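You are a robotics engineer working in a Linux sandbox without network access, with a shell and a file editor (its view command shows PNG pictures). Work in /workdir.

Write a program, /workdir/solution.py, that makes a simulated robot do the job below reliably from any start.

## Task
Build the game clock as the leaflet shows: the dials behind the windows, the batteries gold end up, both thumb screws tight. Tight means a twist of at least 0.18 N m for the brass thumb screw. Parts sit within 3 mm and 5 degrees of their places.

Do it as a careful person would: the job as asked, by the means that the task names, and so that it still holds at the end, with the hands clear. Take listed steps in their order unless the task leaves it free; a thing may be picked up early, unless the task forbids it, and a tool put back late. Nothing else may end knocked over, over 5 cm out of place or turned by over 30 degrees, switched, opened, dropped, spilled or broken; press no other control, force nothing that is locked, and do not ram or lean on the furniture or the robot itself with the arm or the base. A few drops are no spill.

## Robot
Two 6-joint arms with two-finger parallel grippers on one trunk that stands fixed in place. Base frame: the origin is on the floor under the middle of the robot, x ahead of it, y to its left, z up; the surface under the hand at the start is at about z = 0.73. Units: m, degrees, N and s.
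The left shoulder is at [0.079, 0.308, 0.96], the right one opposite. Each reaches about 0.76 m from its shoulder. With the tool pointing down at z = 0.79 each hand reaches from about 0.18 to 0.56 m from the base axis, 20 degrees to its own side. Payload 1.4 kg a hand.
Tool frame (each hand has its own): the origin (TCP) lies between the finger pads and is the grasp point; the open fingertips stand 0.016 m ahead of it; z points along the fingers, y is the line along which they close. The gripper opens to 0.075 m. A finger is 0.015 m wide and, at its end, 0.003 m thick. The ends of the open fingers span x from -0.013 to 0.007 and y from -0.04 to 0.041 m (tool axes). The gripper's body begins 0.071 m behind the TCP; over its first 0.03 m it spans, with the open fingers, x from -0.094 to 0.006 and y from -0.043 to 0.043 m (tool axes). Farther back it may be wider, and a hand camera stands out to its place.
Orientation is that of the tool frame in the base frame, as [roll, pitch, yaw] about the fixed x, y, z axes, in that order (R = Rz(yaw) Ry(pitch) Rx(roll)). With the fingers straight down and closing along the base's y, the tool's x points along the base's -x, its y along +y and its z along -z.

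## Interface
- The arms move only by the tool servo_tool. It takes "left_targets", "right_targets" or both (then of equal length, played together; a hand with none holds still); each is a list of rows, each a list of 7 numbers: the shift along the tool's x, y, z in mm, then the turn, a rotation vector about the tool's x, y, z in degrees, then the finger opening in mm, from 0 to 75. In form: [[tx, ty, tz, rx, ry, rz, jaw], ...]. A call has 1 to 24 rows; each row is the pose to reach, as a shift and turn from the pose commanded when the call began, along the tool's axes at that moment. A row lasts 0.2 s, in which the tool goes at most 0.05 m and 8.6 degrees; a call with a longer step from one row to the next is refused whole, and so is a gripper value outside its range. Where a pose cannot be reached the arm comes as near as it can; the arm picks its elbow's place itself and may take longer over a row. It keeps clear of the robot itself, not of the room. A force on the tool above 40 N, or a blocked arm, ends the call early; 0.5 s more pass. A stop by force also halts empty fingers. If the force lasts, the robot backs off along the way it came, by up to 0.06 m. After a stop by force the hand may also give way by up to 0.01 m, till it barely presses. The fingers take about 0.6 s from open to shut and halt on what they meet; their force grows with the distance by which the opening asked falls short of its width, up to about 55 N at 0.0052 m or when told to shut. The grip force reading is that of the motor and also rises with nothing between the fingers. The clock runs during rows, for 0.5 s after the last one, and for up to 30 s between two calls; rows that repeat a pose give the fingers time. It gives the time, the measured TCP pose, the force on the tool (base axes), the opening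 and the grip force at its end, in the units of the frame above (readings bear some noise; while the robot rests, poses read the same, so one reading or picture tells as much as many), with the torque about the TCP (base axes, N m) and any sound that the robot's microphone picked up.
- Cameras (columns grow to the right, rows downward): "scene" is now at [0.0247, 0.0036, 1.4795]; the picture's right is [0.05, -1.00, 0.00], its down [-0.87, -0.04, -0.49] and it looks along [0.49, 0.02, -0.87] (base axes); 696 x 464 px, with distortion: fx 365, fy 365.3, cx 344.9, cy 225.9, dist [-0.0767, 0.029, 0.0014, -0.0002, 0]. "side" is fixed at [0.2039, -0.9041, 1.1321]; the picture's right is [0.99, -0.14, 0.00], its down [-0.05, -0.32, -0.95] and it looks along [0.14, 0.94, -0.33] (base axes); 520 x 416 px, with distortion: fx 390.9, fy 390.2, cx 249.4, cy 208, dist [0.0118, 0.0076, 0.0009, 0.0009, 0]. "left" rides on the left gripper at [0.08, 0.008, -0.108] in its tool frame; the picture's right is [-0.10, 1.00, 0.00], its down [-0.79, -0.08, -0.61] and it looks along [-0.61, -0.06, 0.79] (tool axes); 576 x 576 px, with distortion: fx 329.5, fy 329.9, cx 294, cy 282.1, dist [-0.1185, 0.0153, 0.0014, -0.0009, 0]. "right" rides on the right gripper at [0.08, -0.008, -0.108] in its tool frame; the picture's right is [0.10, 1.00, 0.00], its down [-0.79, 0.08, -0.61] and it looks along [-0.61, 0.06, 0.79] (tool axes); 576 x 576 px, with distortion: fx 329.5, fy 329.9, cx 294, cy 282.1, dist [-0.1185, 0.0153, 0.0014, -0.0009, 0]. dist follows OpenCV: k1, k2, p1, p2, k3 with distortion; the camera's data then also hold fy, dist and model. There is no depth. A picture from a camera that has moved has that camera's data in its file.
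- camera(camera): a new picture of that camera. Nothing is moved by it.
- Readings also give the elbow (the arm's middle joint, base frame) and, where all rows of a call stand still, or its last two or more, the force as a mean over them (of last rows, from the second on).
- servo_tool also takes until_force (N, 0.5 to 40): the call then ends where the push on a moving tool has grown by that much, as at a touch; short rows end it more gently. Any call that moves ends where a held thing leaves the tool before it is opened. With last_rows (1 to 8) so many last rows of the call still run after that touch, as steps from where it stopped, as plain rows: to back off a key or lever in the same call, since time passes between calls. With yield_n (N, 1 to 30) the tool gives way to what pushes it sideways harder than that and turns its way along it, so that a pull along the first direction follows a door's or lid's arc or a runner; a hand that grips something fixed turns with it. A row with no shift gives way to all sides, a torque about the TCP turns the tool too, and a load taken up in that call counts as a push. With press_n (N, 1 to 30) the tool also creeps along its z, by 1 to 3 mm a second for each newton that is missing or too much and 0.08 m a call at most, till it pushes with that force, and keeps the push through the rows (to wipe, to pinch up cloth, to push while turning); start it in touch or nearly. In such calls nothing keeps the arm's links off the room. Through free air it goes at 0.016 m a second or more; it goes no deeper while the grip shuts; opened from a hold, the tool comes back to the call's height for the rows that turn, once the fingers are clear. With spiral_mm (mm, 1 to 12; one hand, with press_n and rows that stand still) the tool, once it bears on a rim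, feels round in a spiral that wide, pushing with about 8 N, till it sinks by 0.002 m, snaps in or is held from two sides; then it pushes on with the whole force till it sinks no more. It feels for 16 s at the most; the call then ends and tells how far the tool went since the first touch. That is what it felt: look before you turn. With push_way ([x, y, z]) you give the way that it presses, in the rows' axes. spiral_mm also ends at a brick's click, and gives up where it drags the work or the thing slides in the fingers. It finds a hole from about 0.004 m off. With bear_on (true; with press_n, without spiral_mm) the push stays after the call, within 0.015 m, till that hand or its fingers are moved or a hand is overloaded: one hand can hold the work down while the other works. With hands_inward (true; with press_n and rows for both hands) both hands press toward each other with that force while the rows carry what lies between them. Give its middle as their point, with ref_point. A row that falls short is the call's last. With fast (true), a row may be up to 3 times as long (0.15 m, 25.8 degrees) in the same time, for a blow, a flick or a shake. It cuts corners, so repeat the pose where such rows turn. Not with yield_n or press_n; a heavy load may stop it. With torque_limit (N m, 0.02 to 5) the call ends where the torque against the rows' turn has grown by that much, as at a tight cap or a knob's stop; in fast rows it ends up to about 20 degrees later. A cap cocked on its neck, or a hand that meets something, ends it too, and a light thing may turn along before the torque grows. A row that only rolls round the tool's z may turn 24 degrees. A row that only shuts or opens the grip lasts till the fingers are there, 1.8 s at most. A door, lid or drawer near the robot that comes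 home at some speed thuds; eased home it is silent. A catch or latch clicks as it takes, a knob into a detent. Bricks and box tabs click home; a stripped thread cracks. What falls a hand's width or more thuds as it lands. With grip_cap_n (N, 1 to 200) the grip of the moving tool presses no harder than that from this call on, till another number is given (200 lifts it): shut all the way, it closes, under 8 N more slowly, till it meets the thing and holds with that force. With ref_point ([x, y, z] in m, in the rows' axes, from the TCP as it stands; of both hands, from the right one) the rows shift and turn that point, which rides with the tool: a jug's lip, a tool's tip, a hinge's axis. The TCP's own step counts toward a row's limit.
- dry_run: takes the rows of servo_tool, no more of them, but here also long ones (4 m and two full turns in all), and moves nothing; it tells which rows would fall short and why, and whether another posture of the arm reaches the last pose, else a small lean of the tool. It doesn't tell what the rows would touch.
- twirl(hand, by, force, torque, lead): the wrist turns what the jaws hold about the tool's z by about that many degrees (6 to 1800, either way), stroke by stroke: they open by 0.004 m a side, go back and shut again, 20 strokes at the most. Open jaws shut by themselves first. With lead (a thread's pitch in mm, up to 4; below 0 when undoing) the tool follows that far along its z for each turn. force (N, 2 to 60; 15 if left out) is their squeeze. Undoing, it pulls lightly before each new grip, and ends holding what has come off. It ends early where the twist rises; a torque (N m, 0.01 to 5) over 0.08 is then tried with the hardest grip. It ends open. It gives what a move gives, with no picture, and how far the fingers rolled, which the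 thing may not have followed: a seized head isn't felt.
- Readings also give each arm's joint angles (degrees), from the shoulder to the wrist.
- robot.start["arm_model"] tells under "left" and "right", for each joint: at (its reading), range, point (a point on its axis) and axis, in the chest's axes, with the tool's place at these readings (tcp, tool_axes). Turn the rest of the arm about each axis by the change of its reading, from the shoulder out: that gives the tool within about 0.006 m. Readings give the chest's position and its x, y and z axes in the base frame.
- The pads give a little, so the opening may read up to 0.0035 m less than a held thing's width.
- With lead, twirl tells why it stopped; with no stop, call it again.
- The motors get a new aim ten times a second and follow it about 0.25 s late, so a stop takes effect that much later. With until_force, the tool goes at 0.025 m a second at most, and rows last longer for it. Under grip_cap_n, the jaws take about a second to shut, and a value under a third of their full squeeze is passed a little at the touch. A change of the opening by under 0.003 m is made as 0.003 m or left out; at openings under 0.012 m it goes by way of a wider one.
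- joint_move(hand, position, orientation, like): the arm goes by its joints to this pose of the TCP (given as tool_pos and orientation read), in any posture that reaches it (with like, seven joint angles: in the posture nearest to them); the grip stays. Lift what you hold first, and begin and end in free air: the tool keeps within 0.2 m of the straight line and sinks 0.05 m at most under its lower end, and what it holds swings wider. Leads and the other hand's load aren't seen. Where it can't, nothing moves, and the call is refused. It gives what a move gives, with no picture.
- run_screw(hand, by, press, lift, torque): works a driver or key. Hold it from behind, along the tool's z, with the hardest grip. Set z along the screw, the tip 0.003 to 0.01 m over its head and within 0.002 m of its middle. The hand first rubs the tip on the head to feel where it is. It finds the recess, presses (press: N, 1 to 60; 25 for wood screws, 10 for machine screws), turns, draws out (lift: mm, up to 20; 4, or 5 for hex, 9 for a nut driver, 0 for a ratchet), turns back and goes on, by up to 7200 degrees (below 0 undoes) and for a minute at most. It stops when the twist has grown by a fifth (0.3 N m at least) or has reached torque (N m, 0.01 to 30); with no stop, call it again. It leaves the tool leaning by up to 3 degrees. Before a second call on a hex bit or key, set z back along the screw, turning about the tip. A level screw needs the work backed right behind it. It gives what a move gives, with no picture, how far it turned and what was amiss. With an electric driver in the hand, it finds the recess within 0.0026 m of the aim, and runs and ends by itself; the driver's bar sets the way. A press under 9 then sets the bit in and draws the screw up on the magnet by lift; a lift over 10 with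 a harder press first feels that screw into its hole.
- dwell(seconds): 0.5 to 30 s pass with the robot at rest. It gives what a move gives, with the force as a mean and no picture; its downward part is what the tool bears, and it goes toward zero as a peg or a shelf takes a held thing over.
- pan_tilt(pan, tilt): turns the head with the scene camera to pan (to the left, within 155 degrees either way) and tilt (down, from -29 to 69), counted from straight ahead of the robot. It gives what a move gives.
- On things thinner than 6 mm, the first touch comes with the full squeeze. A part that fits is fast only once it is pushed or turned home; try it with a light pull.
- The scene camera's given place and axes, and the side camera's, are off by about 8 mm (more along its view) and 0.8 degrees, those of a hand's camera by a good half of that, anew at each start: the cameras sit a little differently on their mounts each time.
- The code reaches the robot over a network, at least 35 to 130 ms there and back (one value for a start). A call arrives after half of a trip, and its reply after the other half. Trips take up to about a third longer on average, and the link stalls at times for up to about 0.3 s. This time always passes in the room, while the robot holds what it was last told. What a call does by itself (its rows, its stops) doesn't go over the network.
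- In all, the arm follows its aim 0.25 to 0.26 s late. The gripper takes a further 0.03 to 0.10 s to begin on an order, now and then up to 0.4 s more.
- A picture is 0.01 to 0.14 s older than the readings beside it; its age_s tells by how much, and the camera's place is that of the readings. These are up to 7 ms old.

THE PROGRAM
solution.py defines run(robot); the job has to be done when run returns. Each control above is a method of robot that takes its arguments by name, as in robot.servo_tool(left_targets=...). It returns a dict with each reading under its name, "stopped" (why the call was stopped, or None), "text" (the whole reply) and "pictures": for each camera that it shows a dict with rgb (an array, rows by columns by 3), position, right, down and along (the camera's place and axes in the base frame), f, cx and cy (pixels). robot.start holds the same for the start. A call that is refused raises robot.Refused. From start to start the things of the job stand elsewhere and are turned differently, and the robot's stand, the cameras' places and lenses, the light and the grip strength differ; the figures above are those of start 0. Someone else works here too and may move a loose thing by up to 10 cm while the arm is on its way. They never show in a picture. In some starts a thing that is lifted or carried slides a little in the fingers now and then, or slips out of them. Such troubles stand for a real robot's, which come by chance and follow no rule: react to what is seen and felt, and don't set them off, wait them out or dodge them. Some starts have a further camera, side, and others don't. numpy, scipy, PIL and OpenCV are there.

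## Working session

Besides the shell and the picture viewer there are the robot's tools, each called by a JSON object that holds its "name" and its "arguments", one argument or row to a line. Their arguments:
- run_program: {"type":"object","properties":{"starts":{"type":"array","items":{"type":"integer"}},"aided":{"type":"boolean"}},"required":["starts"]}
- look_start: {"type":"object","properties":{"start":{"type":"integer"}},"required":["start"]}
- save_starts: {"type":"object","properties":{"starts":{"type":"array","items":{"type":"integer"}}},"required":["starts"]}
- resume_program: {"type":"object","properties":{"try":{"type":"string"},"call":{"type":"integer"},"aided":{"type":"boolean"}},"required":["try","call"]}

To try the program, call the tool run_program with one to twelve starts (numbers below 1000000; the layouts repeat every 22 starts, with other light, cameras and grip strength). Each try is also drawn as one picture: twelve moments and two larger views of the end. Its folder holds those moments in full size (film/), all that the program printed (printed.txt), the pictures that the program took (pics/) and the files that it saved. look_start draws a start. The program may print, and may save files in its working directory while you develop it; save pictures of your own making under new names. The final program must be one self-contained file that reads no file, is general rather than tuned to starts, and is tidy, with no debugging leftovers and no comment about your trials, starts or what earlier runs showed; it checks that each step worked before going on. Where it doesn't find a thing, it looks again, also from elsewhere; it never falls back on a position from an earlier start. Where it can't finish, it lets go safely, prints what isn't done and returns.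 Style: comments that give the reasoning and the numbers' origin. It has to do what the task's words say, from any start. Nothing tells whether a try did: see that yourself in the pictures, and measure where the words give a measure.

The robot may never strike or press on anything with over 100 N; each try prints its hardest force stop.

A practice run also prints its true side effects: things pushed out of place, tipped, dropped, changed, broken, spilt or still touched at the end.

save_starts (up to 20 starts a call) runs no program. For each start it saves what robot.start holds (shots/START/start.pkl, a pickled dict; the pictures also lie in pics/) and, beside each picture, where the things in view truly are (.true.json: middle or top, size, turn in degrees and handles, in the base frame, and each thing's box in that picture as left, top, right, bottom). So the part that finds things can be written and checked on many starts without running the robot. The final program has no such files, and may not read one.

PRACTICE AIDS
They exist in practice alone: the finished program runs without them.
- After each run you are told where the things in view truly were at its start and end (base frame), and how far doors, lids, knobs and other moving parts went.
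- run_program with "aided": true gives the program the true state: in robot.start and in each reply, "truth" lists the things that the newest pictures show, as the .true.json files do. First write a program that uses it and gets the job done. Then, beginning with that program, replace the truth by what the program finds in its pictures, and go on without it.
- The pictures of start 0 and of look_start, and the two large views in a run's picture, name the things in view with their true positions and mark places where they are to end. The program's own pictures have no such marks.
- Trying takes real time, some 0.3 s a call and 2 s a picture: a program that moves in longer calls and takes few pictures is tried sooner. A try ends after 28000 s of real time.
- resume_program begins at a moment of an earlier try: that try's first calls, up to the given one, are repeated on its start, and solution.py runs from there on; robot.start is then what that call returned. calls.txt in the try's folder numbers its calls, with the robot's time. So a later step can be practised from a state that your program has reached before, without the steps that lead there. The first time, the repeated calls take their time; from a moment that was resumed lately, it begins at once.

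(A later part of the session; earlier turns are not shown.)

```bash
cd /workdir; cat src/00_head.py src/35_parts.py src/70_grips.py src/75_planning.py
```

```text
"""Build the game clock with two soft arms and their hand cameras.

The arms' readings are degrees off and their joints stick, so nothing is done blind:

* every part has a solid model that is fitted to the edges in the hand cameras' pictures;
* one Kalman filter holds the poses of all parts together with the errors of both arms;
* grips and paths are searched against those models;
* a part is put into its hole by light, measured pecks, and is looked at afterwards.

Lengths are in metres and angles in radians, except in the part drawings (mm).
"""
import cv2
import numpy as np
from scipy.linalg import block_diag
from scipy.spatial.transform import Rotation

MM = 1e-3
DEG = np.pi / 180
TABLE = 0.73  # height of the table top, as the task gives it
X, Y, Z = np.eye(3)


def say(*a):  # DEV
    print(*[np.round(x / np.repeat((MM, DEG), 3), 1).tolist() if getattr(x, 'shape', 0) == (6,) else x for x in a])  # DEV


class Trouble(Exception):
    """A step did not work; the caller looks again, at this thing above all, and tries anew."""

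    def __init__(self, message, thing=None):
        super().__init__(message)
        self.thing = thing


class Stopped(Trouble):
    """A move ended early."""
# ---------------------------------------------------------------------------------- parts
# Drawings in mm, measured in close pictures. Each part stands upright on z = 0, with x along
# it; windows and dials face -y.

def both(make):
    return make(-1) + make(1)


def plunger(colour):
    """The head's rims are rounded, so its outline shows a little smaller than it is."""
    return [rod(colour, 11.8, (27, 38.5)), rod("stem", 3.6, (0, 27))]


def windows():
    return both(lambda s: [rod("bezel", 30.5, (-37, -36), (s * 43, 48.2), 1),
                           disc("steel", 27.6, -37, (s * 43, 48.2), 1)])


def fittings(level):
    """Handle, bushes and screw holes on the top's face, which lies at this level. The brass
    shows its colour only from above; its sides mirror the wood."""
    return [box("steel", (-16.5, 16.5), (-6.5, 6.5), (level, level + 16.4)),
            box("brass", (-16.5, 16.5), (-6.5, 6.5), (level + 16.4, level + 16.6))] + both(
        lambda s: [rod("steel", 8.1, (level, level + 8.1), (s * 43, 0)),
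                   rod("brass", 8.1, (level + 8.1, level + 8.3), (s * 43, 0)),
                   disc("hole", 4, level + 8.3, (s * 43, 0)), disc("hole", 3.6, level, (s * 95, 0))])


DRAWINGS = {
    "case": [box("wood", (-82, 82), (-36, -30), (2, 104)), box("wood", (-82, 82), (30, 36), (2, 104)),
             box("dark", (-82, 82), (-30, 30), (2.5, 16)), box("dark", (-82, 82), (5.5, 30), (16, 74)),
             box("dark", (-10.4, 10.4), (-26, 5.5), (16, 74)), box("dark", (-6, 6), (-26, 30), (74, 92)),
             rod("steel", 1.7, (92, 102))] + windows()
    + both(lambda s: [box("wood", (s * 82, s * 108), (-36, 36), (2, 104)),
                      box("dark", (s * 75.6, s * 82), (-26, 5.5), (16, 74)),
                      box("dark", (-6, 6), (s * 7, s * 9.3), (92, 96.5)),
                      disc("brass", 5.7, 104, (s * 95, 0)), disc("hole", 2.7, 104.1, (s * 95, 0)),
                      disc("hole", 7.3, 74, (s * 43, 19.3))]),
    "closed case": [box("wood", (-108, 108), (-36, 36), (2, 110.4))] + windows() + fittings(110.4),
    "pane": [box("glass", (-81, 81), (-1.5, 1.5), (0, 86))],
    "movement": [box("dark", (-32, 32), (-14.6, 14.8), (0, 64)),
                 box("white", (-32, 32), (-14.8, -14.6), (0, 64)), box("red", (-6.9, 6.9), (5, 14.8), (64, 76))],
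    "battery": [rod("blue", 6.8, (0, 34.7)), rod("brass", 6.8, (34.7, 48.7)), rod("white", 2.6, (48.7, 50))],
    "rocker": [box("orange", (-55, 55), (-6.1, 6.1), (0, 8)), disc("hole", 2.2, 8), disc("hole", 2.2, 0)],
    "top": [box("wood", (-108, 108), (-36, 36), (6, 12.4))] + fittings(12.4)
    + both(lambda s: [box("wood", (s * 72, s * 80), (-28, 28), (0, 6))]),
    "black plunger": plunger("dark"),
    "white plunger": plunger("white"),
    "screw": [rod("brass", 11.8, (21, 31)), rod("brass", 6.7, (16, 21)), rod("thread", 2.4, (0, 16))],
    "holder": [box("pine", (-80, 80), (-25, 25), (0, 22))],
    "rocker rest": [box("pine", (-50, 50), (-20, 20), (0, 2))]
    + both(lambda s: [box("pine", (s * 36, s * 44), (-20, 20), (2, 12))]),
    "pane holder": [box("pine", (-95, 95), (-25, 25), (0, 20)),
                    box("slot", (-82, 82), (-2, 2), (19.9, 20.1), solid=False)],
}
SHAPES = {kind: Shape(pieces) for kind, pieces in DRAWINGS.items()}
ROUND = ("battery", "black plunger", "white plunger", "screw")
STEMMED = [SHAPES[kind] for kind in ROUND[1:]]  # their first piece is the head, the last the stem
HALF_TURN = pose(about(Z, np.pi))

# The colour by which each kind is first noticed, large and sure kinds before small ones.
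SIGNS = {"wood": ("case", "closed case", "top"), "pine": ("pane holder", "holder", "rocker rest"),
         "red": ("movement",), "orange": ("rocker",), "blue": ("battery",), "brass": ("screw", "battery"),
         "white": ("white plunger",), "dark": ("black plunger",)}

# How things can lie: turned about their x and y by so many degrees. A screw or a plunger on
# its side rests on its head like a wheel, or leans on that and on its tip.
LIES = {"movement": ((0, 0), (90, 0), (-90, 0), (0, 90), (0, -90)),
        "battery": ((0, 0), (90, 0)), "rocker": ((0, 0), (90, 0)),
        "black plunger": ((0, 0), (90, 0), (74, 0), (180, 0)), "white plunger": ((0, 0), (90, 0), (74, 0), (180, 0)),
        "screw": ((66, 0), (90, 0), (180, 0))}


def alike(kind, T):
    """The poses in which a part at T is just the same."""
    if kind in ROUND:
        # Counted from the one whose y is level, the line along which a lying part is gripped.
        level = T @ pose(about(Z, np.arctan2(T[2, 1], T[2, 0]) * (abs(T[2, 2]) < 0.999)))
        return level @ pose(about(Z, np.arange(24) * 15 * DEG))
    if kind == "rocker":
        over = pose(about(X, np.pi), 8 * MM * Z)
        return T @ np.array([np.eye(4), HALF_TURN, over, HALF_TURN @ over])
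    return T @ np.array([np.eye(4), HALF_TURN][:1 + (kind in ("pane", "top"))])


def like(kind, T, wanted):
    """Of the poses that are like T, the one that is turned most nearly as the wanted one."""
    if kind in ROUND:
        return pose(swing(wanted[:3, 2], T[:3, 2]) @ wanted[:3, :3], T[:3, 3])
    poses = alike(kind, T)
    return poses[norm(gap(poses, wanted)[:, 3:]).argmin()]


def end_for_end(shape, T):
    """The pose of a screw or plunger with its head in the same place, and its stem the other way."""
    head = apply(T, shape.centre[0])
    return pose(p=head) @ HALF_TURN @ pose(p=-head) @ T


def level_stem(shape, T):
    return shape in STEMMED and abs(T[2, 2]) < 0.5


def resting(kind, lie):
    """The pose of a part that lies so on z = 0, with its middle over the origin."""
    shape, R = SHAPES[kind], about(Y, lie[1] * DEG) @ about(X, lie[0] * DEG)
    lowest = (shape.body @ R[2]).min() if any(lie) else 0
    return pose(R, -(R @ shape.middle) * (1, 1, 0) - lowest * Z)


RESTING = {kind: [resting(kind, lie) for lie in LIES.get(kind, [(0, 0)])] for kind in SHAPES}

# The least and the most that a blob of such a colour covers (square mm).
SIZES = {"wood": (3000, 90000), "pine": (1200, 50000), "red": (40, 900), "orange": (300, 4000),
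         "blue": (30, 1800), "brass": (120, 1600), "white": (180, 1800), "dark": (180, 1800)}
# ------------------------------------------------------------------------ grips and seats

# Where each kind may be pinched: a point on it (mm), the line of closing, the width there (mm)
# and what speaks against that place. The later ones serve when a part has fallen over.
ROUGH = 5  # such a pinch only serves to fetch a part from a tight corner, or off its head
PINCHES = {
    "case": [((0, 0, 86), X, 12, 0)] + [((0, y, z), Y, 6, z - 96) for y in (-33, 33) for z in (97, 99.5)],
    "pane": [((x, 0, 79), Y, 3, abs(x) / 100) for x in (-74, -40, 0, 40, 74)],
    "movement": [((0, 10, 70.5), X, 13.8, 0), ((0, 10, 70.5), Y, 9.8, 0.3), ((0, 0, 54), Y, 29.6, 1),
                 ((-22, 0, 54), Y, 29.6, 1), ((22, 0, 54), Y, 29.6, 1), ((0, 0, 32), X, 64, 2)],
    "battery": [((0, 0, 44), Y, 13.6, 0), ((0, 0, 25), Y, 13.6, 1)],
    "rocker": [((x, 0, z), line, width, abs(x) / 60) for x in (-36, -18, 18, 36)
               for z, line, width in ((5, Y, 12.2), (4, Z, 8))],
    "top": [((0, 0, 19), Y, 13, 0), ((0, 0, 19), X, 34, 0.3)] + both(lambda s: [((s * 43, 0, 23), X, 16.2, ROUGH)]),
    "plunger": [((0, 0, 34), Y, 23.8, 0), ((0, -10, 32.7), Z, 11.5, ROUGH), ((0, 0, 17), Y, 7.2, ROUGH)],
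    "screw": [((0, 0, 26), Y, 23.6, 0), ((0, -12, 26), Z, 10, ROUGH), ((0, 0, 9), Y, 4.8, ROUGH)],
}
PINCHES["black plunger"] = PINCHES["white plunger"] = PINCHES.pop("plunger")
PAD = 12 * MM  # the point of the tool's z, 4 mm behind the fingertips, that goes to a pinch
# How the fingers may lean at a pinch; 55 degrees is as far as the camera stays off the table.
TILTS = np.r_[np.arange(-18, 18) * 10, -55, 55] * DEG
WIDE, NARROW = 16 * MM, 7 * MM  # how much wider than the part the fingers come and leave


class Grips:
    """All grips of a kind: the tool's pose on the part, the width, and a cost; and the pose and
    the opening with which the tool comes to it.

    The pane often stands too far out for fingers that are square to it. Fingers that come
    askew turn it, with its light holder, as they shut; 30 degrees would be out of place.
    """

    def __init__(self, kind):
        rows = []
        skews = np.array([0, -11, 11, -22, 22] if kind == "pane" else [0]) * DEG
        for point, line, width, cost in PINCHES[kind]:
            point, width = np.array(point) * MM, width * MM
            # The fingers may stay a little short; but a bush is so low that they would squeeze it out.
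            backs = np.array([-2.5] if (kind, cost) == ("top", ROUGH) else [0, 2.5]) * MM
            # A round part looks the same from the other side, so one side will do for it.
            for y in (line,) if kind in ROUND and line is Y else (line, -line):
                z = -Z if line is not Z else Y
                for tilt, back, skew in grid(TILTS, backs, skews):
                    T = pose(np.c_[np.cross(y, z), y, z] @ about(Y, tilt)) @ pose(p=-(PAD + back) * Z)
                    rows.append((shifted(T, point), width, cost + back / (5 * MM) + abs(skew) / (7 * DEG),
                                 pose(about(Z, skew), point) @ T, width + WIDE + 0.04 * abs(skew)))
        tool, width, cost, approach, opening = map(np.array, zip(*rows))
        free = np.min([nearest(apply(T, hand_points(w)), HAND_RADII, [(SHAPES[kind], np.eye(4))], 2 * MM)
                       for T, w in ((tool, width + NARROW), (approach, opening))], 0) > MM
        if kind in ROUND:
            # The camera, which sits about here in the tool, should see how it leans in the fingers.
            cost += 1.5 * (angle_between(tool[:, :3, :3] @ (0.08, 0, -0.12), Z) < END_ON)
        self.tool, self.width, self.cost, self.approach, self.opening = (
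            a[free] for a in (tool, width, cost, approach, opening))


def workable(tools):
    """Grips that can come and go straight up: closing about level, fingers not level."""
    return (np.abs(tools[..., 2, 1]) < 0.48) & (tools[..., 2, 2] < -0.3)


class Seat:
    """A part's place in the case, and heights of its foot on the way there (mm): inside, where
    it can only slide on down; mouth, where it meets the tight opening; over, clear of all."""

    def __init__(self, kind, x, y, z, inside, mouth, over):
        self.kind, self.local, self.thing = kind, pose(p=np.array([x, y, z]) * MM), None
        self.inside, self.mouth, self.over = ((height - z) * MM for height in (inside, mouth, over))
        self.poses = alike(kind, self.local)
        self.drop = self.cost = None
        self.failures = []  # the moves to it that went wrong
        self.twist = 0.0  # of a screw, as measured (N m)

    def misfit(self, case, thing):
        """How far a thing is from this seat: shift and turn in the case's axes."""
        return gap(self.local, like(self.kind, inv(case.pose()) @ thing.pose(), self.local))

    def holds(self, case, thing):
        """Whether a thing is seen to sit here. Pictures are good to about 3 mm, and a thing that
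        is held up stands too high or leans. Little shows of one that sits deep."""
        off = self.misfit(case, thing) / max(self.mouth / 0.025, 1)
        return thing.belief > 0 and norm(off[:2]) < 5 * MM and off[2] < 4 * MM and norm(off[3:]) < 5 * DEG

    def fill(self, world, thing):
        """Takes a thing as sitting here, until a picture shows it otherwise."""
        world.reset(thing, world.case.pose() @ self.local, spread((0.5, 0.5, 1), 0.7), world.case)
        thing.play, thing.belief, self.thing = world.doubt(thing, spread((3, 3, 5), 5)), 2, thing

    def prepare(self, grips, scene):
        """How far above the seat each grip has to let go, so that the fingers clear the scene."""
        tools = self.poses[:, None] @ grips.tool
        widths = np.broadcast_to(grips.width + NARROW, tools.shape[:2])
        self.drop = np.full(tools.shape[:2], np.inf)
        left = workable(tools) & (np.abs(tools[..., 2, 1]) < 0.01) & (grips.cost < ROUGH)
        for drop in np.linspace(0, self.inside, int(self.inside / (3 * MM)) + 2):
            points = apply(shifted(tools[left], drop * Z), hand_points(widths[left]))
            free = nearest(points, HAND_RADII, scene, 3 * MM) > 2 * MM
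            self.drop[left] = np.where(free, drop, np.inf)
            left[left] = ~free
        self.cost = self.drop / 0.03 + (angle_between(tools[..., :3, 2], -Z) / (45 * DEG)) ** 2


def seats(grips):
    """The leaflet's steps 2 to 6. Seen from the windows, -x is on the left."""
    steps = [Seat("pane", 0, -28, 12, 50, 104, 112),
             *both(lambda s: [Seat("movement", s * 43, -10, 16, 40, 74, 112)]),
             Seat("rocker", 0, 0, 92, 97.5, 102, 112),
             *both(lambda s: [Seat("battery", s * 43, 19.3, 46, 67, 74, 112)]),
             Seat("top", 0, 0, 98, 101, 104, 116),
             Seat("black plunger", -43, 0, 100, 108, 118.7, 134),
             Seat("white plunger", 43, 0, 100, 108, 118.7, 134),
             *both(lambda s: [Seat("screw", s * 95, 0, 101.5, 105, 110.4, 122)])]
    for i, seat in enumerate(steps):
        seat.prepare(grips[seat.kind], [(SHAPES["case"], np.eye(4))] + [(SHAPES[s.kind], s.local) for s in steps[:i]])
    return steps
# ------------------------------------------------------------------------------- planning
# Costs are sums of small numbers, 1 for a mild drawback; what can't be done costs infinity.

RISE = 0.04  # how far the hand comes straight down on a part, and lifts it
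STROKE_GAP = 10 * MM  # how much wider than a screw's head the fingers go back round it
FETCH = 14  # seconds from choosing a grip until the fingers shut, as a rule
STOPOVER = 4  # the cost of putting a part down to grip it anew
< truncated lines 274-350 >
...s]] = np.inf
        if thing.kind == "pane" and isinstance(thing.parent, Thing):
            # The holder needs room to turn with the pane.
            v, g = np.nonzero(np.isfinite(costs).any(1) & (grips.opening > grips.width + WIDE + MM))
            turned = tools[v, g] @ inv(poses[v] @ grips.tool[g]) @ thing.parent.pose()
            points = self.outline("pane holder", turned)
            scene = world.obstacles(thing.parent, *gone) + list(ghosts)
            tight = nearest(points, np.zeros(points.shape[1]), scene, 0.01) < 3 * MM
            costs[v[tight], :, g[tight]] += 20
        return poses, costs

    def holding(self, thing):
        """The same for a thing that is in a hand: only the grip that it has is possible."""
        grips = self.grips[thing.kind]
        off = gap(inv(thing.local), grips.tool)
        costs = np.full((1, 2, len(off)), np.inf)
        costs[0, self.world.arms.index(thing.parent),
              np.argmin(norm(off[:, :3]) + 0.05 * norm(off[:, 3:]) + 1e-4 * grips.cost)] = 0
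        return thing.pose()[None], costs

    def puts(self, thing, seat, T):
        """The same for a seat, with the case at pose T."""
        grips, poses = self.grips[seat.kind], T @ seat.poses
        scene = self.world.obstacles(self.world.case, thing)
        costs = self.stances(poses[:, None] @ grips.tool, grips.width + NARROW, scene,
                             seat.drop, seat.over, seat.cost)
        for move in seat.failures:
            costs[:, self.hands.index(move.hand), move.grip] += 0.7
            costs[move.end, self.hands.index(move.hand)] += 0.7
        return poses, costs

    def places(self, yaws):
        """Poses on a 2 cm grid on the table, where it is known and within reach."""
        ground, every = self.world.ground, np.s_[::2, ::2]
        fine = (ground.inside > 0.02) & (ground.apart > 0) & (ground.reach < 0.56) & (ground.reach > 0.18)
        spots = pose(p=ground.points.reshape(*ground.SIZE, 3)[every][fine[every]])
        return (spots[:, None] @ pose(about(Z, np.arange(yaws) * 2 * np.pi / yaws))).reshape(-1, 4, 4)

    def outline(self, kind, poses):
        """Points about 10 mm apart along the edges of the box round a kind, and along its floor."""
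        shape = SHAPES[kind]
        ticks = [np.linspace(a, b, int((b - a) / 0.012) + 2) for a, b in zip(shape.low, shape.high)]
        edges = [grid(*[t if j == k else t[[0, -1]] for j, t in enumerate(ticks)]) for k in range(3)]
        return apply(poses, np.vstack(edges + [grid(ticks[0], shape.middle[1:2], shape.low[2:])]))

    def elbow_room(self, kind, poses, scene, cap):
        """How far a kind at these poses stays from other things, the unknown and the table's edge."""
        ground, points = self.world.ground, self.outline(kind, poses)
        known = np.minimum(ground.at(ground.inside, points) + 0.01, ground.at(ground.apart, points) + 0.02)
        return np.minimum(known.min(1), nearest(points, np.zeros(points.shape[1]), scene, cap))

    def stopovers(self, thing, scene):
        """Poses on the table in which a thing could be left: the poses, rough costs of the
        grips there, and a fee for each."""
        kind, grips, found = thing.kind, self.grips[thing.kind], []
        for n, rest in enumerate(RESTING[kind]):
            upright = kind in ROUND and abs(rest[2, 2]) > 0.99
            places = self.world.rng.permutation(self.places(1 if upright else 12))[:1500]
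            free = self.elbow_room(kind, places @ rest, scene, 0.05)
            order = np.argsort(-free, kind="stable")[:120 if n else 400]
            order = order[free[order] > 0.015]
            tools = alike(kind, rest)[:, None] @ grips.tool
            some = workable(tools)
            widths = np.broadcast_to(grips.opening, some.shape)[some]
            some[some] = (apply(tools[some], hand_points(widths))[..., 2] - HAND_RADII).min(1) > 0
            costs = np.full((len(grips.tool), len(order), 2), np.inf)
            np.minimum.at(costs, np.nonzero(some)[1], self.strain(places[order] @ tools[some][:, None]))
            found.append((places[order] @ rest, np.moveaxis(costs, 0, -1),
                          STOPOVER + (n > 0) + 30 * (0.05 - free[order])))
        return map(np.concatenate, zip(*found))

    def plan(self, thing, goals, puts, ghosts=(), aside=False):
        """The cost of bringing a thing to one of the goals, and the next Move on that way.

        aside: that move has to be to a stopover, clear of the ghosts (things still to come).
        """
        grips = self.grips[thing.kind]
        starts, picks = self.holding(thing) if thing.root() else self.picks(thing, thing.ahead(FETCH))
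        take, onward = picks.min(0) + grips.cost, puts.min(0)

        def move(goals, puts, final):
            end, h, g = cheapest(take + puts)
            return Move(self.hands[h], grips, g, starts[picks[:, h, g].argmin()], goals[end], end if final else None)

        best = np.inf if aside else (take + onward).min(), move(goals, puts, True)
        # The pane could not be taken up again from the table.
        if best[0] < STOPOVER + 2 or thing.kind == "pane" and not aside:
            return best
        poses, rough, fees = self.stopovers(thing, self.world.obstacles(thing) + list(ghosts))
        if not len(poses):
            return best
        # What the rest of the way costs with each grip, and from each stopover.
        for _ in range(3):
            rest = fees + (rough + grips.cost + onward).min((1, 2))
            onward = np.minimum(onward, (rough + rest[:, None, None]).min(0))
        total = (take + rough).min((1, 2)) + rest
        for i in np.argsort(total)[:12]:
            if total[i] < best[0] - 0.5:
                stops, there = self.picks(thing, poses[i], ghosts)
                cost = (take + there).min() + fees[i] + (there + grips.cost + onward).min()
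                if cost < best[0]:
                    best = cost, move(stops, there, False)
        return best

    def topple(self, thing):
        """The like for a rocker on its side, which no grip can lay flat. It is let go leaning
        50 degrees, and falls by itself from 33 degrees on."""
        grips, scene = self.grips["rocker"], self.world.obstacles(thing)
        starts, picks = self.holding(thing) if thing.root() else self.picks(thing, thing.pose())
        take = picks.min(0) + grips.cost
        places = self.world.rng.permutation(self.places(12))[:1500]
        places = places[np.argsort(-self.elbow_room("rocker", places, scene, 0.06), kind="stable")[:60]]
        goals = np.concatenate([alike("rocker", T @ shifted(resting("rocker", (40, 0)), 4 * MM * Z)) for T in places])
        costs = take + self.stances(goals[:, None] @ grips.tool, grips.width + NARROW, scene, 3 * MM,
                                    cost=take.min(0), usable=lambda tools: tools[..., 2, 2] < -0.5)
        end, h, g = cheapest(costs)
        return costs.min(), Move(self.hands[h], grips, g, starts[picks[:, h, g].argmin()], goals[end], None)

    def stuck(self, thing, gone=()):
        """Whether a part lies so that no grip can get at it. The pane can't be helped then."""
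        return not (thing.root() or thing.kind == "pane" or
                    np.isfinite(self.picks(thing, thing.pose(), gone=gone)[1]).any())

    def shove(self, thing, gone=()):
        """How shut fingertips best push a stuck part out into the open, by 3, 6 or 9 cm: the
        hand and the tool's first and last pose. None if there is no way."""
        T, middle, scene = thing.pose(), thing.middle(), self.world.obstacles(thing)
        body, best = apply(T, thing.shape.body), (np.inf, None)
        for way in about(Z, np.arange(24) * 15 * DEG) @ X:
            # The tips come down 12 mm behind the part, to 4.5 mm above what it lies on.
            tip = np.r_[middle[:2], body[:, 2].min() + 4.5 * MM] + way * ((body - middle) @ way).min()
            tools = shifted(SHOVES, (tip + np.outer(np.arange(-12, 90, 10) * MM, way))[:, None])
            costs = self.stances(tools[:1], 0, self.world.obstacles(), cost=2 + 2 * SHOVES[:, 2, 2])[0]
            path = shifted(T, np.outer(np.arange(10) * 0.01, way))
            free = self.elbow_room(thing.kind, path, scene, 0.03)
            for n in (3, 6, 9):
                if costs.min() > best[0] or np.isinf(costs.min()) or free[:n + 1].min() < min(free[0], 5 * MM) - 2 * MM:
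                    break
                there = self.stances(tools[n - 1:n + 2], 0, scene, cost=np.where(np.isinf(costs.min(0)), np.inf, 0))
                costs = np.maximum(costs, there.max(0))
                take = (self.picks(thing, path[n], gone=gone)[1] + self.grips[thing.kind].cost).min()
                # If that does not free it, another shove may; but not from farther out.
                far = self.world.ground.at(self.world.ground.reach, path[n, :3, 3]) > 0.5
                total = costs.min() + (take if far else min(take, 10)) + 100 * (0.03 - free[n]) + 0.1 * n
                if total < best[0]:
                    h, g = cheapest(costs)
                    best = total, (self.hands[h], tools[0, g], tools[n + 1, g])
        return best[1]

    def twirls(self, sites, seat):
        """The cost of turning a screw with the case at these sites, as (site, roll, hand); the
        wrist needs 30 degrees to either side of that roll."""
        costs = self.strain(sites[:, None] @ pose(p=seat.local[:3, 3] * (1, 1, 0)) @ TWIRLS, -0.01, 0.03)
        return np.max([np.roll(costs, k, 1) for k in range(-2, 3)], 0)

    def stroke(self, screw):
        """The best way to turn a screw that stands in the case: the hand, its grip, and the
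        screw's poses (in the case) from the beginning of a stroke to its end."""
        grips, case = self.grips["screw"], self.world.case
        poses = pose(about(Z, -np.arange(24) * 15 * DEG), screw.local[:3, 3])
        costs = self.stances(case.pose() @ poses[:, None] @ grips.tool, grips.width + STROKE_GAP,
                             self.world.obstacles(screw), -3 * MM, 0.025, 3 * grips.cost)
        costs += (angle_between(grips.tool[:, :3, 2], -Z) / (20 * DEG)) ** 2
        # From 30 to 150 degrees a stroke; short strokes take long.
        lengths = range(3, 12)
        runs = np.array([np.mean([np.roll(costs, -k, 0) for k in range(n)], 0) + 10 / (n - 1) for n in lengths])
        n, first, h, g = cheapest(runs)
        if not np.isfinite(runs.min()):
            raise Trouble("no hand can get at a screw to turn it", case)
        return self.hands[h], grips.tool[g], np.roll(poses, -first, 0)[:lengths[n]]

    def site(self, case, todo, loose):
        """Where the case is best put for the seats still to do, of which the first must be
        possible there. Returns that pose and the loose parts in the way; None if it stays."""
        world, ground = self.world, self.world.ground
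        sites = np.concatenate([case.pose()[None], self.places(24)])
        cost = sum(np.minimum(self.twirls(sites, seat).min((1, 2)), 12) for seat in self.seats[-2:])
        order = np.r_[0, 1 + np.argsort(cost[1:] + world.rng.uniform(0, 6, len(sites) - 1))[:4000]]
        sites, cost = sites[order], cost[order]
        fixed = world.obstacles(case, *[t for t in loose if t.kind != "pane"])
        fee = np.where(self.elbow_room("case", sites, fixed, 0.02) > 0.012, 2.0, np.inf)
        points = self.outline("case", sites)
        cost += 20 * np.maximum(0.1 - ground.at(ground.free, points).min(1), 0)
        # A part close beside the case is hard to get at, and one closer still has to go first.
        apart = np.array([nearest(points, np.zeros(points.shape[1]), [(t.shape, t.pose())] * (not t.root()), 0.15)
                          for t in loose])
        fee += np.where(apart < 0.02, STOPOVER + 1, np.maximum(1.5 - 25 * apart, 0)).sum(0)
        fee[0] = 0
        order = np.r_[0, 1 + np.argsort((cost + fee)[1:] + world.rng.uniform(0, 4, len(sites) - 1))[:250]]
        sites, cost, apart = sites[order], (cost + fee)[order], apart[:, order]

        order = [seat.kind for seat in todo]

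        def take(thing, ghosts=(), gone=()):
            costs = (self.holding(thing) if thing.root() else self.picks(thing, thing.pose(), ghosts, gone))[1]
            return (costs.min(0) + self.grips[thing.kind].cost).T

        def in_turn(thing, ghosts=()):
            """The costs of a part's grips once the parts before it are gone."""
            before = [t for t in loose if t.kind in order[:order.index(thing.kind)]]
            return take(thing, ghosts, [case] + before)

        def way(there, takes, detour, g=slice(None)):
            return np.minimum((there + takes[g]).min((-1, -2)), there.min((-1, -2)) + takes.min() + detour)

        def effort(takes, sites=slice(None)):
            total = 0
            for n, (seat, g, there) in enumerate(works):
                ways = [way(there[sites], takes[t], np.inf if t.kind == "pane" else STOPOVER + 3, g)
                        for t in takes if t.kind == seat.kind]
                # What can't be done here takes another move of the case, but not once that is shut.
                total += np.minimum(np.mean(ways or [0], 0), 1000 if not n else 14 if seat in self.seats[:7] else 40)
            return total

        works = []
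        for seat in todo:
            some = np.arange(len(seat.poses)) % (1 + (seat.kind in ROUND)) == 0
            v, g = np.nonzero(np.isfinite(seat.cost) & some[:, None])
            tools = sites[:, None] @ seat.poses[v] @ self.grips[seat.kind].tool[g]
            works.append((seat, g, self.strain(tools, seat.drop[v, g], seat.over) + seat.cost[v, g, None]))
        takes = {thing: in_turn(thing) for thing in loose if thing.kind in order}
        cost[1:] += way(self.strain(sites[1:, None] @ self.grips["case"].tool), take(case), STOPOVER + 3)
        # The best few are checked with the case standing there, in the way of the fingers.
        best, hopes = (np.inf, 0, []), cost + effort(takes)
        for i in np.argsort(hopes)[:10]:
            if hopes[i] >= best[0]:
                break
            near = {t: d[i] for t, d in zip(loose, apart) if d[i] < 0.15 and t in takes}
            # The case may come to stand 8 mm nearer to a part than planned.
            ghosts = {t: shifted(sites[i], 8 * MM * bool(i) * unit((t.middle() - sites[i, :3, 3]) * (1, 1, 0)))
                      for t in near}
            barred = {t: in_turn(t, [(case.shape, ghosts[t])]) for t in near}
            blockers = [t for t in near if i and (near[t] < 0.02 or barred[t].min() > take(t).min() + STOPOVER + 1)]
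            total = cost[i] + effort(takes | {t: barred[t] for t in near if t not in blockers}, i)
            total += sum(take(t).min() + (STOPOVER + 1) * (near[t] >= 0.02) for t in blockers)
            if total < best[0]:
                best = total, i, blockers
        self.dev = best[0], hopes.min(), hopes[0]  # DEV
        return (sites[best[1]], best[2]) if best[1] else None
```

```bash
cd /workdir; cat src/85_job.py
```

```text
# ------------------------------------------------------------------------------------ job

class Builder:
    """Goes through the leaflet, one move at a time, and picks itself up when one goes wrong."""
    PATIENCE = 12  # moves, good or bad, that one step of the leaflet may take

    def __init__(self, robot):
        self.world = World(robot.start)
        self.hands = [Hand(robot, self.world, arm) for arm in self.world.arms]
        self.scout, self.planner = Scout(self.world, self.hands), Planner(self.world, self.hands)
        self.seats = self.planner.seats
        self.active = self.hands[0]  # the hand that moved last
        self.site = None  # where the case is to go, and the parts that are in the way there
        self.placed = False  # the case stands where it can be worked on
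        self.shoves = 4  # how often a part may still be shoved before its turn
        self.closed = 0  # the number of seats that are shut in, the top's included
        self.vain = 0  # searches in a row that have found nothing

    def use(self, hand):
        """Gives the table to one hand."""
        self.active = next(other for other in self.hands if other is not hand)
        self.active.park()
        self.active = hand
        return hand

    def laden(self):
        """The hand that holds something; if neither does, the active one."""
        return next((hand for hand in (self.active, *self.hands) if hand.held()), self.active)

    def todo(self):
        return [seat for seat in self.seats[self.closed:] if seat.thing is None]

    def loose(self):
        seated = [seat.thing for seat in self.seats]
        return [t for t in self.world.things if t.kind in PINCHES and t.kind != "case" and t not in seated]

    # -- finding things

    def missing(self, seats):
        """The kinds of which fewer have been seen twice than these seats need."""
        kinds = [seat.kind for seat in seats]
        known = [t.kind for t in self.loose() if (t.parent if t.kind == "pane" and not t.root() else t).belief > 1]
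        cases = [self.world.case] if self.world.case else self.world.named("case")
        return {kind for kind in kinds if known.count(kind) < kinds.count(kind)} | \
            (set() if any(case.belief > 1 for case in cases) else {"case"})

    def survey(self):
        """Looks over the table with both hands in turn, until all parts are known and a further
        picture would add less than about 250 square cm."""
        for hand in self.hands:
            hand.grip(0)
            hand.look()
        gains = [np.inf]
        for turns in range(10):
            hand = self.use(self.hands[turns % 2])
            gains += [self.scout.sweep(hand) for _ in range(4)]
            if turns and not self.missing(self.seats) and max(gains[-5], gains[-1]) < 45:
                break

    def nearest_hand(self, point):
        return min(self.hands, key=lambda hand: norm(hand.arm.base[:3, 3] - point)
                   - 0.1 * (hand is self.active) + (hand.held() is not None))

    def inspect(self, thing, **options):
        """Looks at a thing from elsewhere, with the hand that is nearer. Tells if it showed."""
        return self.scout.inspect(self.use(self.nearest_hand(thing.middle())), thing, **options)

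    def seek(self, seats):
        """Looks for what these seats lack: again at all that was seen but once, and over the
        table, beginning where it has been forgotten. Tells whether all is found."""
        world, checked, sweeps = self.world, [], 0
        while (missing := self.missing(seats)) and sweeps < 18:
            world.astray = missing - {"case", "pane"}
            glimpsed = [t for t in world.children(None)
                        if t.belief == 1 and t.kind.removesuffix(" holder") in missing and t not in checked]
            if glimpsed and len(checked) < 8:
                checked.append(glimpsed[0])
                self.inspect(glimpsed[0])
                continue
            # The hands take turns of three pictures. After one turn each, all is looked at anew.
            if sweeps == 6:
                self.scout.covered[:], self.scout.lure = 0, 1.0
            self.scout.sweep(self.use(self.hands[self.hands.index(self.active) - (sweeps % 3 == 0 < sweeps)]))
            sweeps += 1
        world.astray = set()
        return not missing

    def find(self, seats):
        self.vain = 0 if self.seek(seats) else self.vain + 1
        if self.vain:
            raise Trouble("not found: " + ", ".join(self.missing(seats)))

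    def choose_case(self):
        """Settles which thing is the case, and makes sure which side its windows are on."""
        self.find([])
        case = self.world.named("case")[0]
        for _ in range(4):
            if case.facing < 3 and case in self.world.things:
                self.inspect(case)
        say("facing %.1f" % case.facing)  # DEV
        if case not in self.world.things or case.facing < 1:
            raise Trouble("the case's windows can't be made out")
        self.world.case = case

    # -- moving things

    def carry(self, thing, plan, seat=None):
        """Makes the next move of a plan (cost, Move). Tells whether that reached the goal."""
        cost, move = plan
        if not np.isfinite(cost):
            raise Trouble(f"there is no way to bring the {thing.kind} to its place", thing)
        say(thing.kind, move.hand.arm.name, "cost %.1f" % cost, move.end, "tilt %.0f/%.0f" % tuple(angle_between(np.array([move.start @ move.tool, move.goal @ move.tool])[:, :3, 2], -Z) / DEG), "skew %.0f" % (norm(gap(move.tool, move.approach)[3:]) / DEG), "t", move.hand.reply["time_s"])  # DEV
        self.use(move.hand)
        carry = Carry(self.world, move, thing)
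        if not thing.root():
            try:
                carry.pick()
            except Trouble:
                thing.failures.append(move.start @ move.approach)
                raise
        if seat and move.end is not None:
            try:
                carry.insert(seat)
            except Trouble:
                seat.failures.append(move)
                move.hand.balks += 1
                raise
        else:
            carry.put()
        self.world.excused = []
        return move.end is not None

    def set_down(self, thing):
        """Puts what a hand holds on the table, wherever there is room."""
        anywhere = np.zeros((1, 2, len(self.planner.grips[thing.kind].tool)))
        self.carry(thing, self.planner.plan(thing, thing.pose()[None], anywhere, aside=True))

    def shove(self, thing, gone=()):
        """Pushes a stuck part elsewhere, where it has to be found anew. Tells if there is a way."""
        if not (plan := self.planner.shove(thing, gone)):
            return False
        hand, start, end = plan
        say("shove", thing.kind, hand.arm.name, np.round(thing.middle() / MM), "by", np.round((end - start)[:3, 3] / MM), "tilt %.0f" % (angle_between(start[:3, 2], -Z) / DEG))  # DEV
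        before = thing.middle()
        self.use(hand).grip(0)
        hand.travel(hand.arm.angles(shifted(start, RISE * Z)))
        hand.look()
        if thing not in self.world.things or norm(thing.middle() - before) > 8 * MM:
            raise Trouble(f"the {thing.kind} is not where it was", thing)
        start, end = shifted(np.array([start, end]), thing.middle() - before)
        hand.glide(start, 3 * MM, free=False)
        self.world.forget(thing)
        self.scout.forget(end[:3, 3], 0.12)
        hand.glide(end, 3 * MM, free=False)
        hand.glide(shifted(end, 0.15 * (start - end)[:3, 3] + RISE * Z), free=False)
        hand.look()
        return True

    def choose_site(self):
        """The case mostly stands too far out for the hands to work in it. Parts that are stuck
        for good are freed first, while there is still room round them."""
        self.seek(self.todo())
        gone = [self.world.case] + self.loose()
        for thing in self.loose():
            if self.shoves and thing.belief > 1 and not self.laden().held() and self.planner.stuck(thing, gone):
                self.shoves -= 1
                if self.shove(thing, gone):
                    return
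        self.site = self.planner.site(self.world.case, self.todo(), self.loose())
        self.placed = self.site is None
        say("site", self.site and (np.round(self.site[0][:2, 3], 3), round(np.arctan2(self.site[0][1, 0], self.site[0][0, 0]) / DEG), [t.kind for t in self.site[1]]), np.round(self.planner.dev, 1))  # DEV

    def move_case(self):
        """Makes one move toward that. After trouble, the site is chosen anew."""
        case, planner, (site, blockers) = self.world.case, self.planner, self.site
        self.site = None
        if blockers:
            thing = blockers[0]
            seat = next(seat for seat in self.seats if seat.kind == thing.kind)
            if thing in self.world.things:
                self.carry(thing, planner.plan(thing, *planner.puts(thing, seat, site), [(case.shape, site)], True))
            self.site = site, blockers[1:]
        else:
            self.placed = self.carry(case, planner.plan(case, *planner.picks(case, site)))
            self.site = None if self.placed else (site, [])

    def install(self, seat):
        """Makes one move toward filling a seat."""
        self.find([seat])
        things = [t for t in self.loose() if t.kind == seat.kind]
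        things = [t for t in things if t.root()] or things
        for thing in things:
            if not thing.root() and seat.holds(self.world.case, thing):
                seat.thing = thing
                return self.confirm(seat)
        plans = [self.planner.topple(t) if t.kind == "rocker" and abs(t.pose()[2, 2]) < 0.5 else
                 self.planner.plan(t, *self.planner.puts(t, seat, self.world.case.pose())) for t in things]
        best = np.argmin([plan[0] + 3 * (t.belief < 2) for t, plan in zip(things, plans)])
        if not np.isfinite(plans[best][0]):
            if any(self.planner.stuck(thing) and self.shove(thing) for thing in things):
                return
            for thing in things:
                thing.failures.clear()
            # It may be the case's place that stands in the way.
            self.placed = self.closed > 0
        if self.carry(things[best], plans[best], seat):
            self.confirm(seat)

    def confirm(self, seat):
        """Looks whether a part sits in its seat; if not, it is a loose part again.

        The hand felt it go in, so it takes pictures from two sides to say otherwise; and two
        to outweigh one that does.
        """
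        world, thing, against, good = self.world, seat.thing, 0, 0
        world.astray = {thing.kind} if thing.shape in STEMMED else set()
        for n in range(4):
            seat.fill(world, thing)
            if n:
                self.inspect(thing, distance=0.17)
            else:
                self.active.look()
            say("  seated", thing.seen == world.pictures, thing.hidden, thing.belief, seat.misfit(world.case, thing))  # DEV
            holds = seat.holds(world.case, thing)
            against, good = against + (not holds), good + (holds and thing.seen == world.pictures)
            if good > against or against == 2 or not against and (n > (thing.shape in STEMMED) or thing.hidden):
                break
        if against > good:
            self.unseat(seat)
            raise Trouble(f"the {thing.kind} is not in its seat", thing)
        if thing.parent is None:
            seat.fill(world, thing)
        thing.play, thing.belief, world.astray = None, 4, set()
        if all(other.kind != seat.kind for other in self.todo()):
            world.sought.discard(seat.kind)
            for spare in [t for t in self.loose() if t.kind == seat.kind]:
                world.forget(spare)
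        if seat.kind == "top":
            self.close_case(seat)

    def unseat(self, seat):
        self.world.attach(seat.thing, None)
        self.world.sought.add(seat.kind)
        seat.thing = None

    def close_case(self, seat):
        """From here on the case and its top are one thing, and nothing inside shows."""
        world, case = self.world, self.world.case
        for thing in world.children(case):
            world.forget(thing)
        case.kind, case.shape = "closed case", SHAPES["closed case"]
        world.sought = world.sought - {"case"} | {"closed case"}
        self.closed = self.seats.index(seat) + 1

    def tighten(self, seat):
        hand, tool, poses = self.planner.stroke(seat.thing)
        say("twirl", hand.arm.name, "tilt %.0f" % (angle_between(tool[:3, 2], -Z) / DEG), "stroke", 15 * len(poses) - 15, "t", hand.reply["time_s"])  # DEV
        screw = seat.thing
        if not Twirl(self.world, seat, self.use(hand), tool, poses).run():
            # It has not caught its thread, so it is taken out and set in again.
            seat.fill(self.world, screw)
            self.unseat(seat)
            self.carry(screw, self.planner.plan(screw, *self.planner.puts(screw, seat, self.world.case.pose())), seat)

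    # -- when something goes wrong

    def recover(self, suspect):
        """Backs off, and finds out where the suspected thing, or one that fell, is now."""
        world, hand = self.world, self.active
        world.excused, world.astray = [], set()
        if hand.lost_hold():
            suspect, hand.load = hand.held(), 0
            print(f"The {suspect.kind} was dropped.")
            self.scout.forget(suspect.middle(), 0.25)
            if suspect is world.case:
                world.reset(suspect, pose(suspect.pose()[:3, :3], (*suspect.pose()[:2, 3], TABLE)), spread(10, 3))
                suspect.belief = 1
            else:
                world.forget(suspect)
        if not hand.held() and hand.arm.width > hand.jaw + 2 * MM:
            hand.grip(hand.arm.width + NARROW)
        if hand.arm.tool()[2, 3] < TABLE + 0.2:
            hand.rise(0.07)
        if suspect is not None and not suspect.root():
            self.scout.forget(suspect.middle(), 0.15)
            if suspect.kind == "pane" and suspect in world.things:
                suspect = suspect.parent
            before = suspect.pose()
            for _ in range(2):
                if suspect not in world.things or self.inspect(suspect):
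                    if norm(gap(before, suspect.pose())[:3]) < 4 * MM:
                        world.excused = [suspect] + world.children(suspect)
                    break
            else:
                suspect.belief = min(suspect.belief, 1) - 1
                if suspect.parent is None and suspect is not world.case:
                    world.forget(suspect)

    # -- the whole job

    def next_step(self):
        """The name of the first step that is still to do, and a function that makes one move of it."""
        world = self.world
        if world.case is None:
            return "finding the case", self.choose_case
        todo, held = self.todo(), self.laden().held()
        # A part that will not go in may sit otherwise in the fingers than it seems to. But the pane
        # stays in the hand, since it could not be taken up again.
        wanted = held and self.placed and todo and held.kind == todo[0].kind and self.laden().balks < 2
        if held and held.kind != "pane" and not wanted:
            return f"putting down the {held.kind}", lambda: self.set_down(held)
        if world.case.belief < 2:
            return "finding the case", lambda: self.find([])
        for seat in self.seats[self.closed:]:
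            if seat.thing and seat.thing.belief <= 0 and not held and seat.twist < Twirl.NEEDED:
                return f"checking the {seat.kind}", lambda: self.confirm(seat)
        if not self.placed:
            return ("moving the case", self.move_case) if self.site else ("choosing its place", self.choose_site)
        if todo:
            return f"the {todo[0].kind} (part {self.seats.index(todo[0]) + 1})", lambda: self.install(todo[0])
        for seat in self.seats[-2:]:
            if seat.twist < Twirl.NEEDED:
                return f"tightening screw {self.seats.index(seat) - 8}", lambda: self.tighten(seat)
        return None, None

    def build(self):
        tries = {}
        while (step := self.next_step())[0]:
            name, move = step
            tries[name] = tries.get(name, 0) + 1
            if tries[name] > self.PATIENCE or self.vain > 3:
                print(f"Giving up on {name}.")
                return
            self.mark(name)  # DEV
            self.attempt(move)

    def attempt(self, move):
        """Makes a move; after trouble it recovers, and from trouble in that as well."""
        for _ in range(3):
            try:
                return move()
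            except (Trouble, ArithmeticError, AttributeError, LookupError, TypeError, ValueError) as trouble:
                # Numbers that make no sense come from a wrong belief too; a fresh look mends both.
                print(f"Trouble: {trouble}.")
                if not isinstance(trouble, Trouble): __import__("traceback").print_exc(file=__import__("sys").stdout); print("CRASH")  # DEV
                move = lambda suspect=getattr(trouble, "thing", None): self.recover(suspect)

    def finish(self):
        """Puts down what is held, takes the hands clear and says how things stand."""
        for hand in self.hands:
            if hand.held():
                self.attempt(lambda: self.set_down(hand.held()))
        for hand in sorted(self.hands, key=lambda hand: hand is not self.active):
            self.active = hand
            self.attempt(hand.park)
        undone = [f"the {seat.kind} is not in" for seat in self.todo()]
        undone += ["a screw is not tight" for seat in self.seats[-2:] if seat.thing and seat.twist < Twirl.NEEDED]
        twists = " and ".join(f"{seat.twist:.2f}" for seat in self.seats[-2:])
        print("Not done: " + "; ".join(undone) if undone else f"The clock is built; its screws took over {twists} N m.")

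    def mark(self, *a):  # DEV
        pass  # DEV


def run(robot):
    builder = Builder(robot)
    builder.attempt(builder.survey)
    builder.build()
    builder.finish()
```

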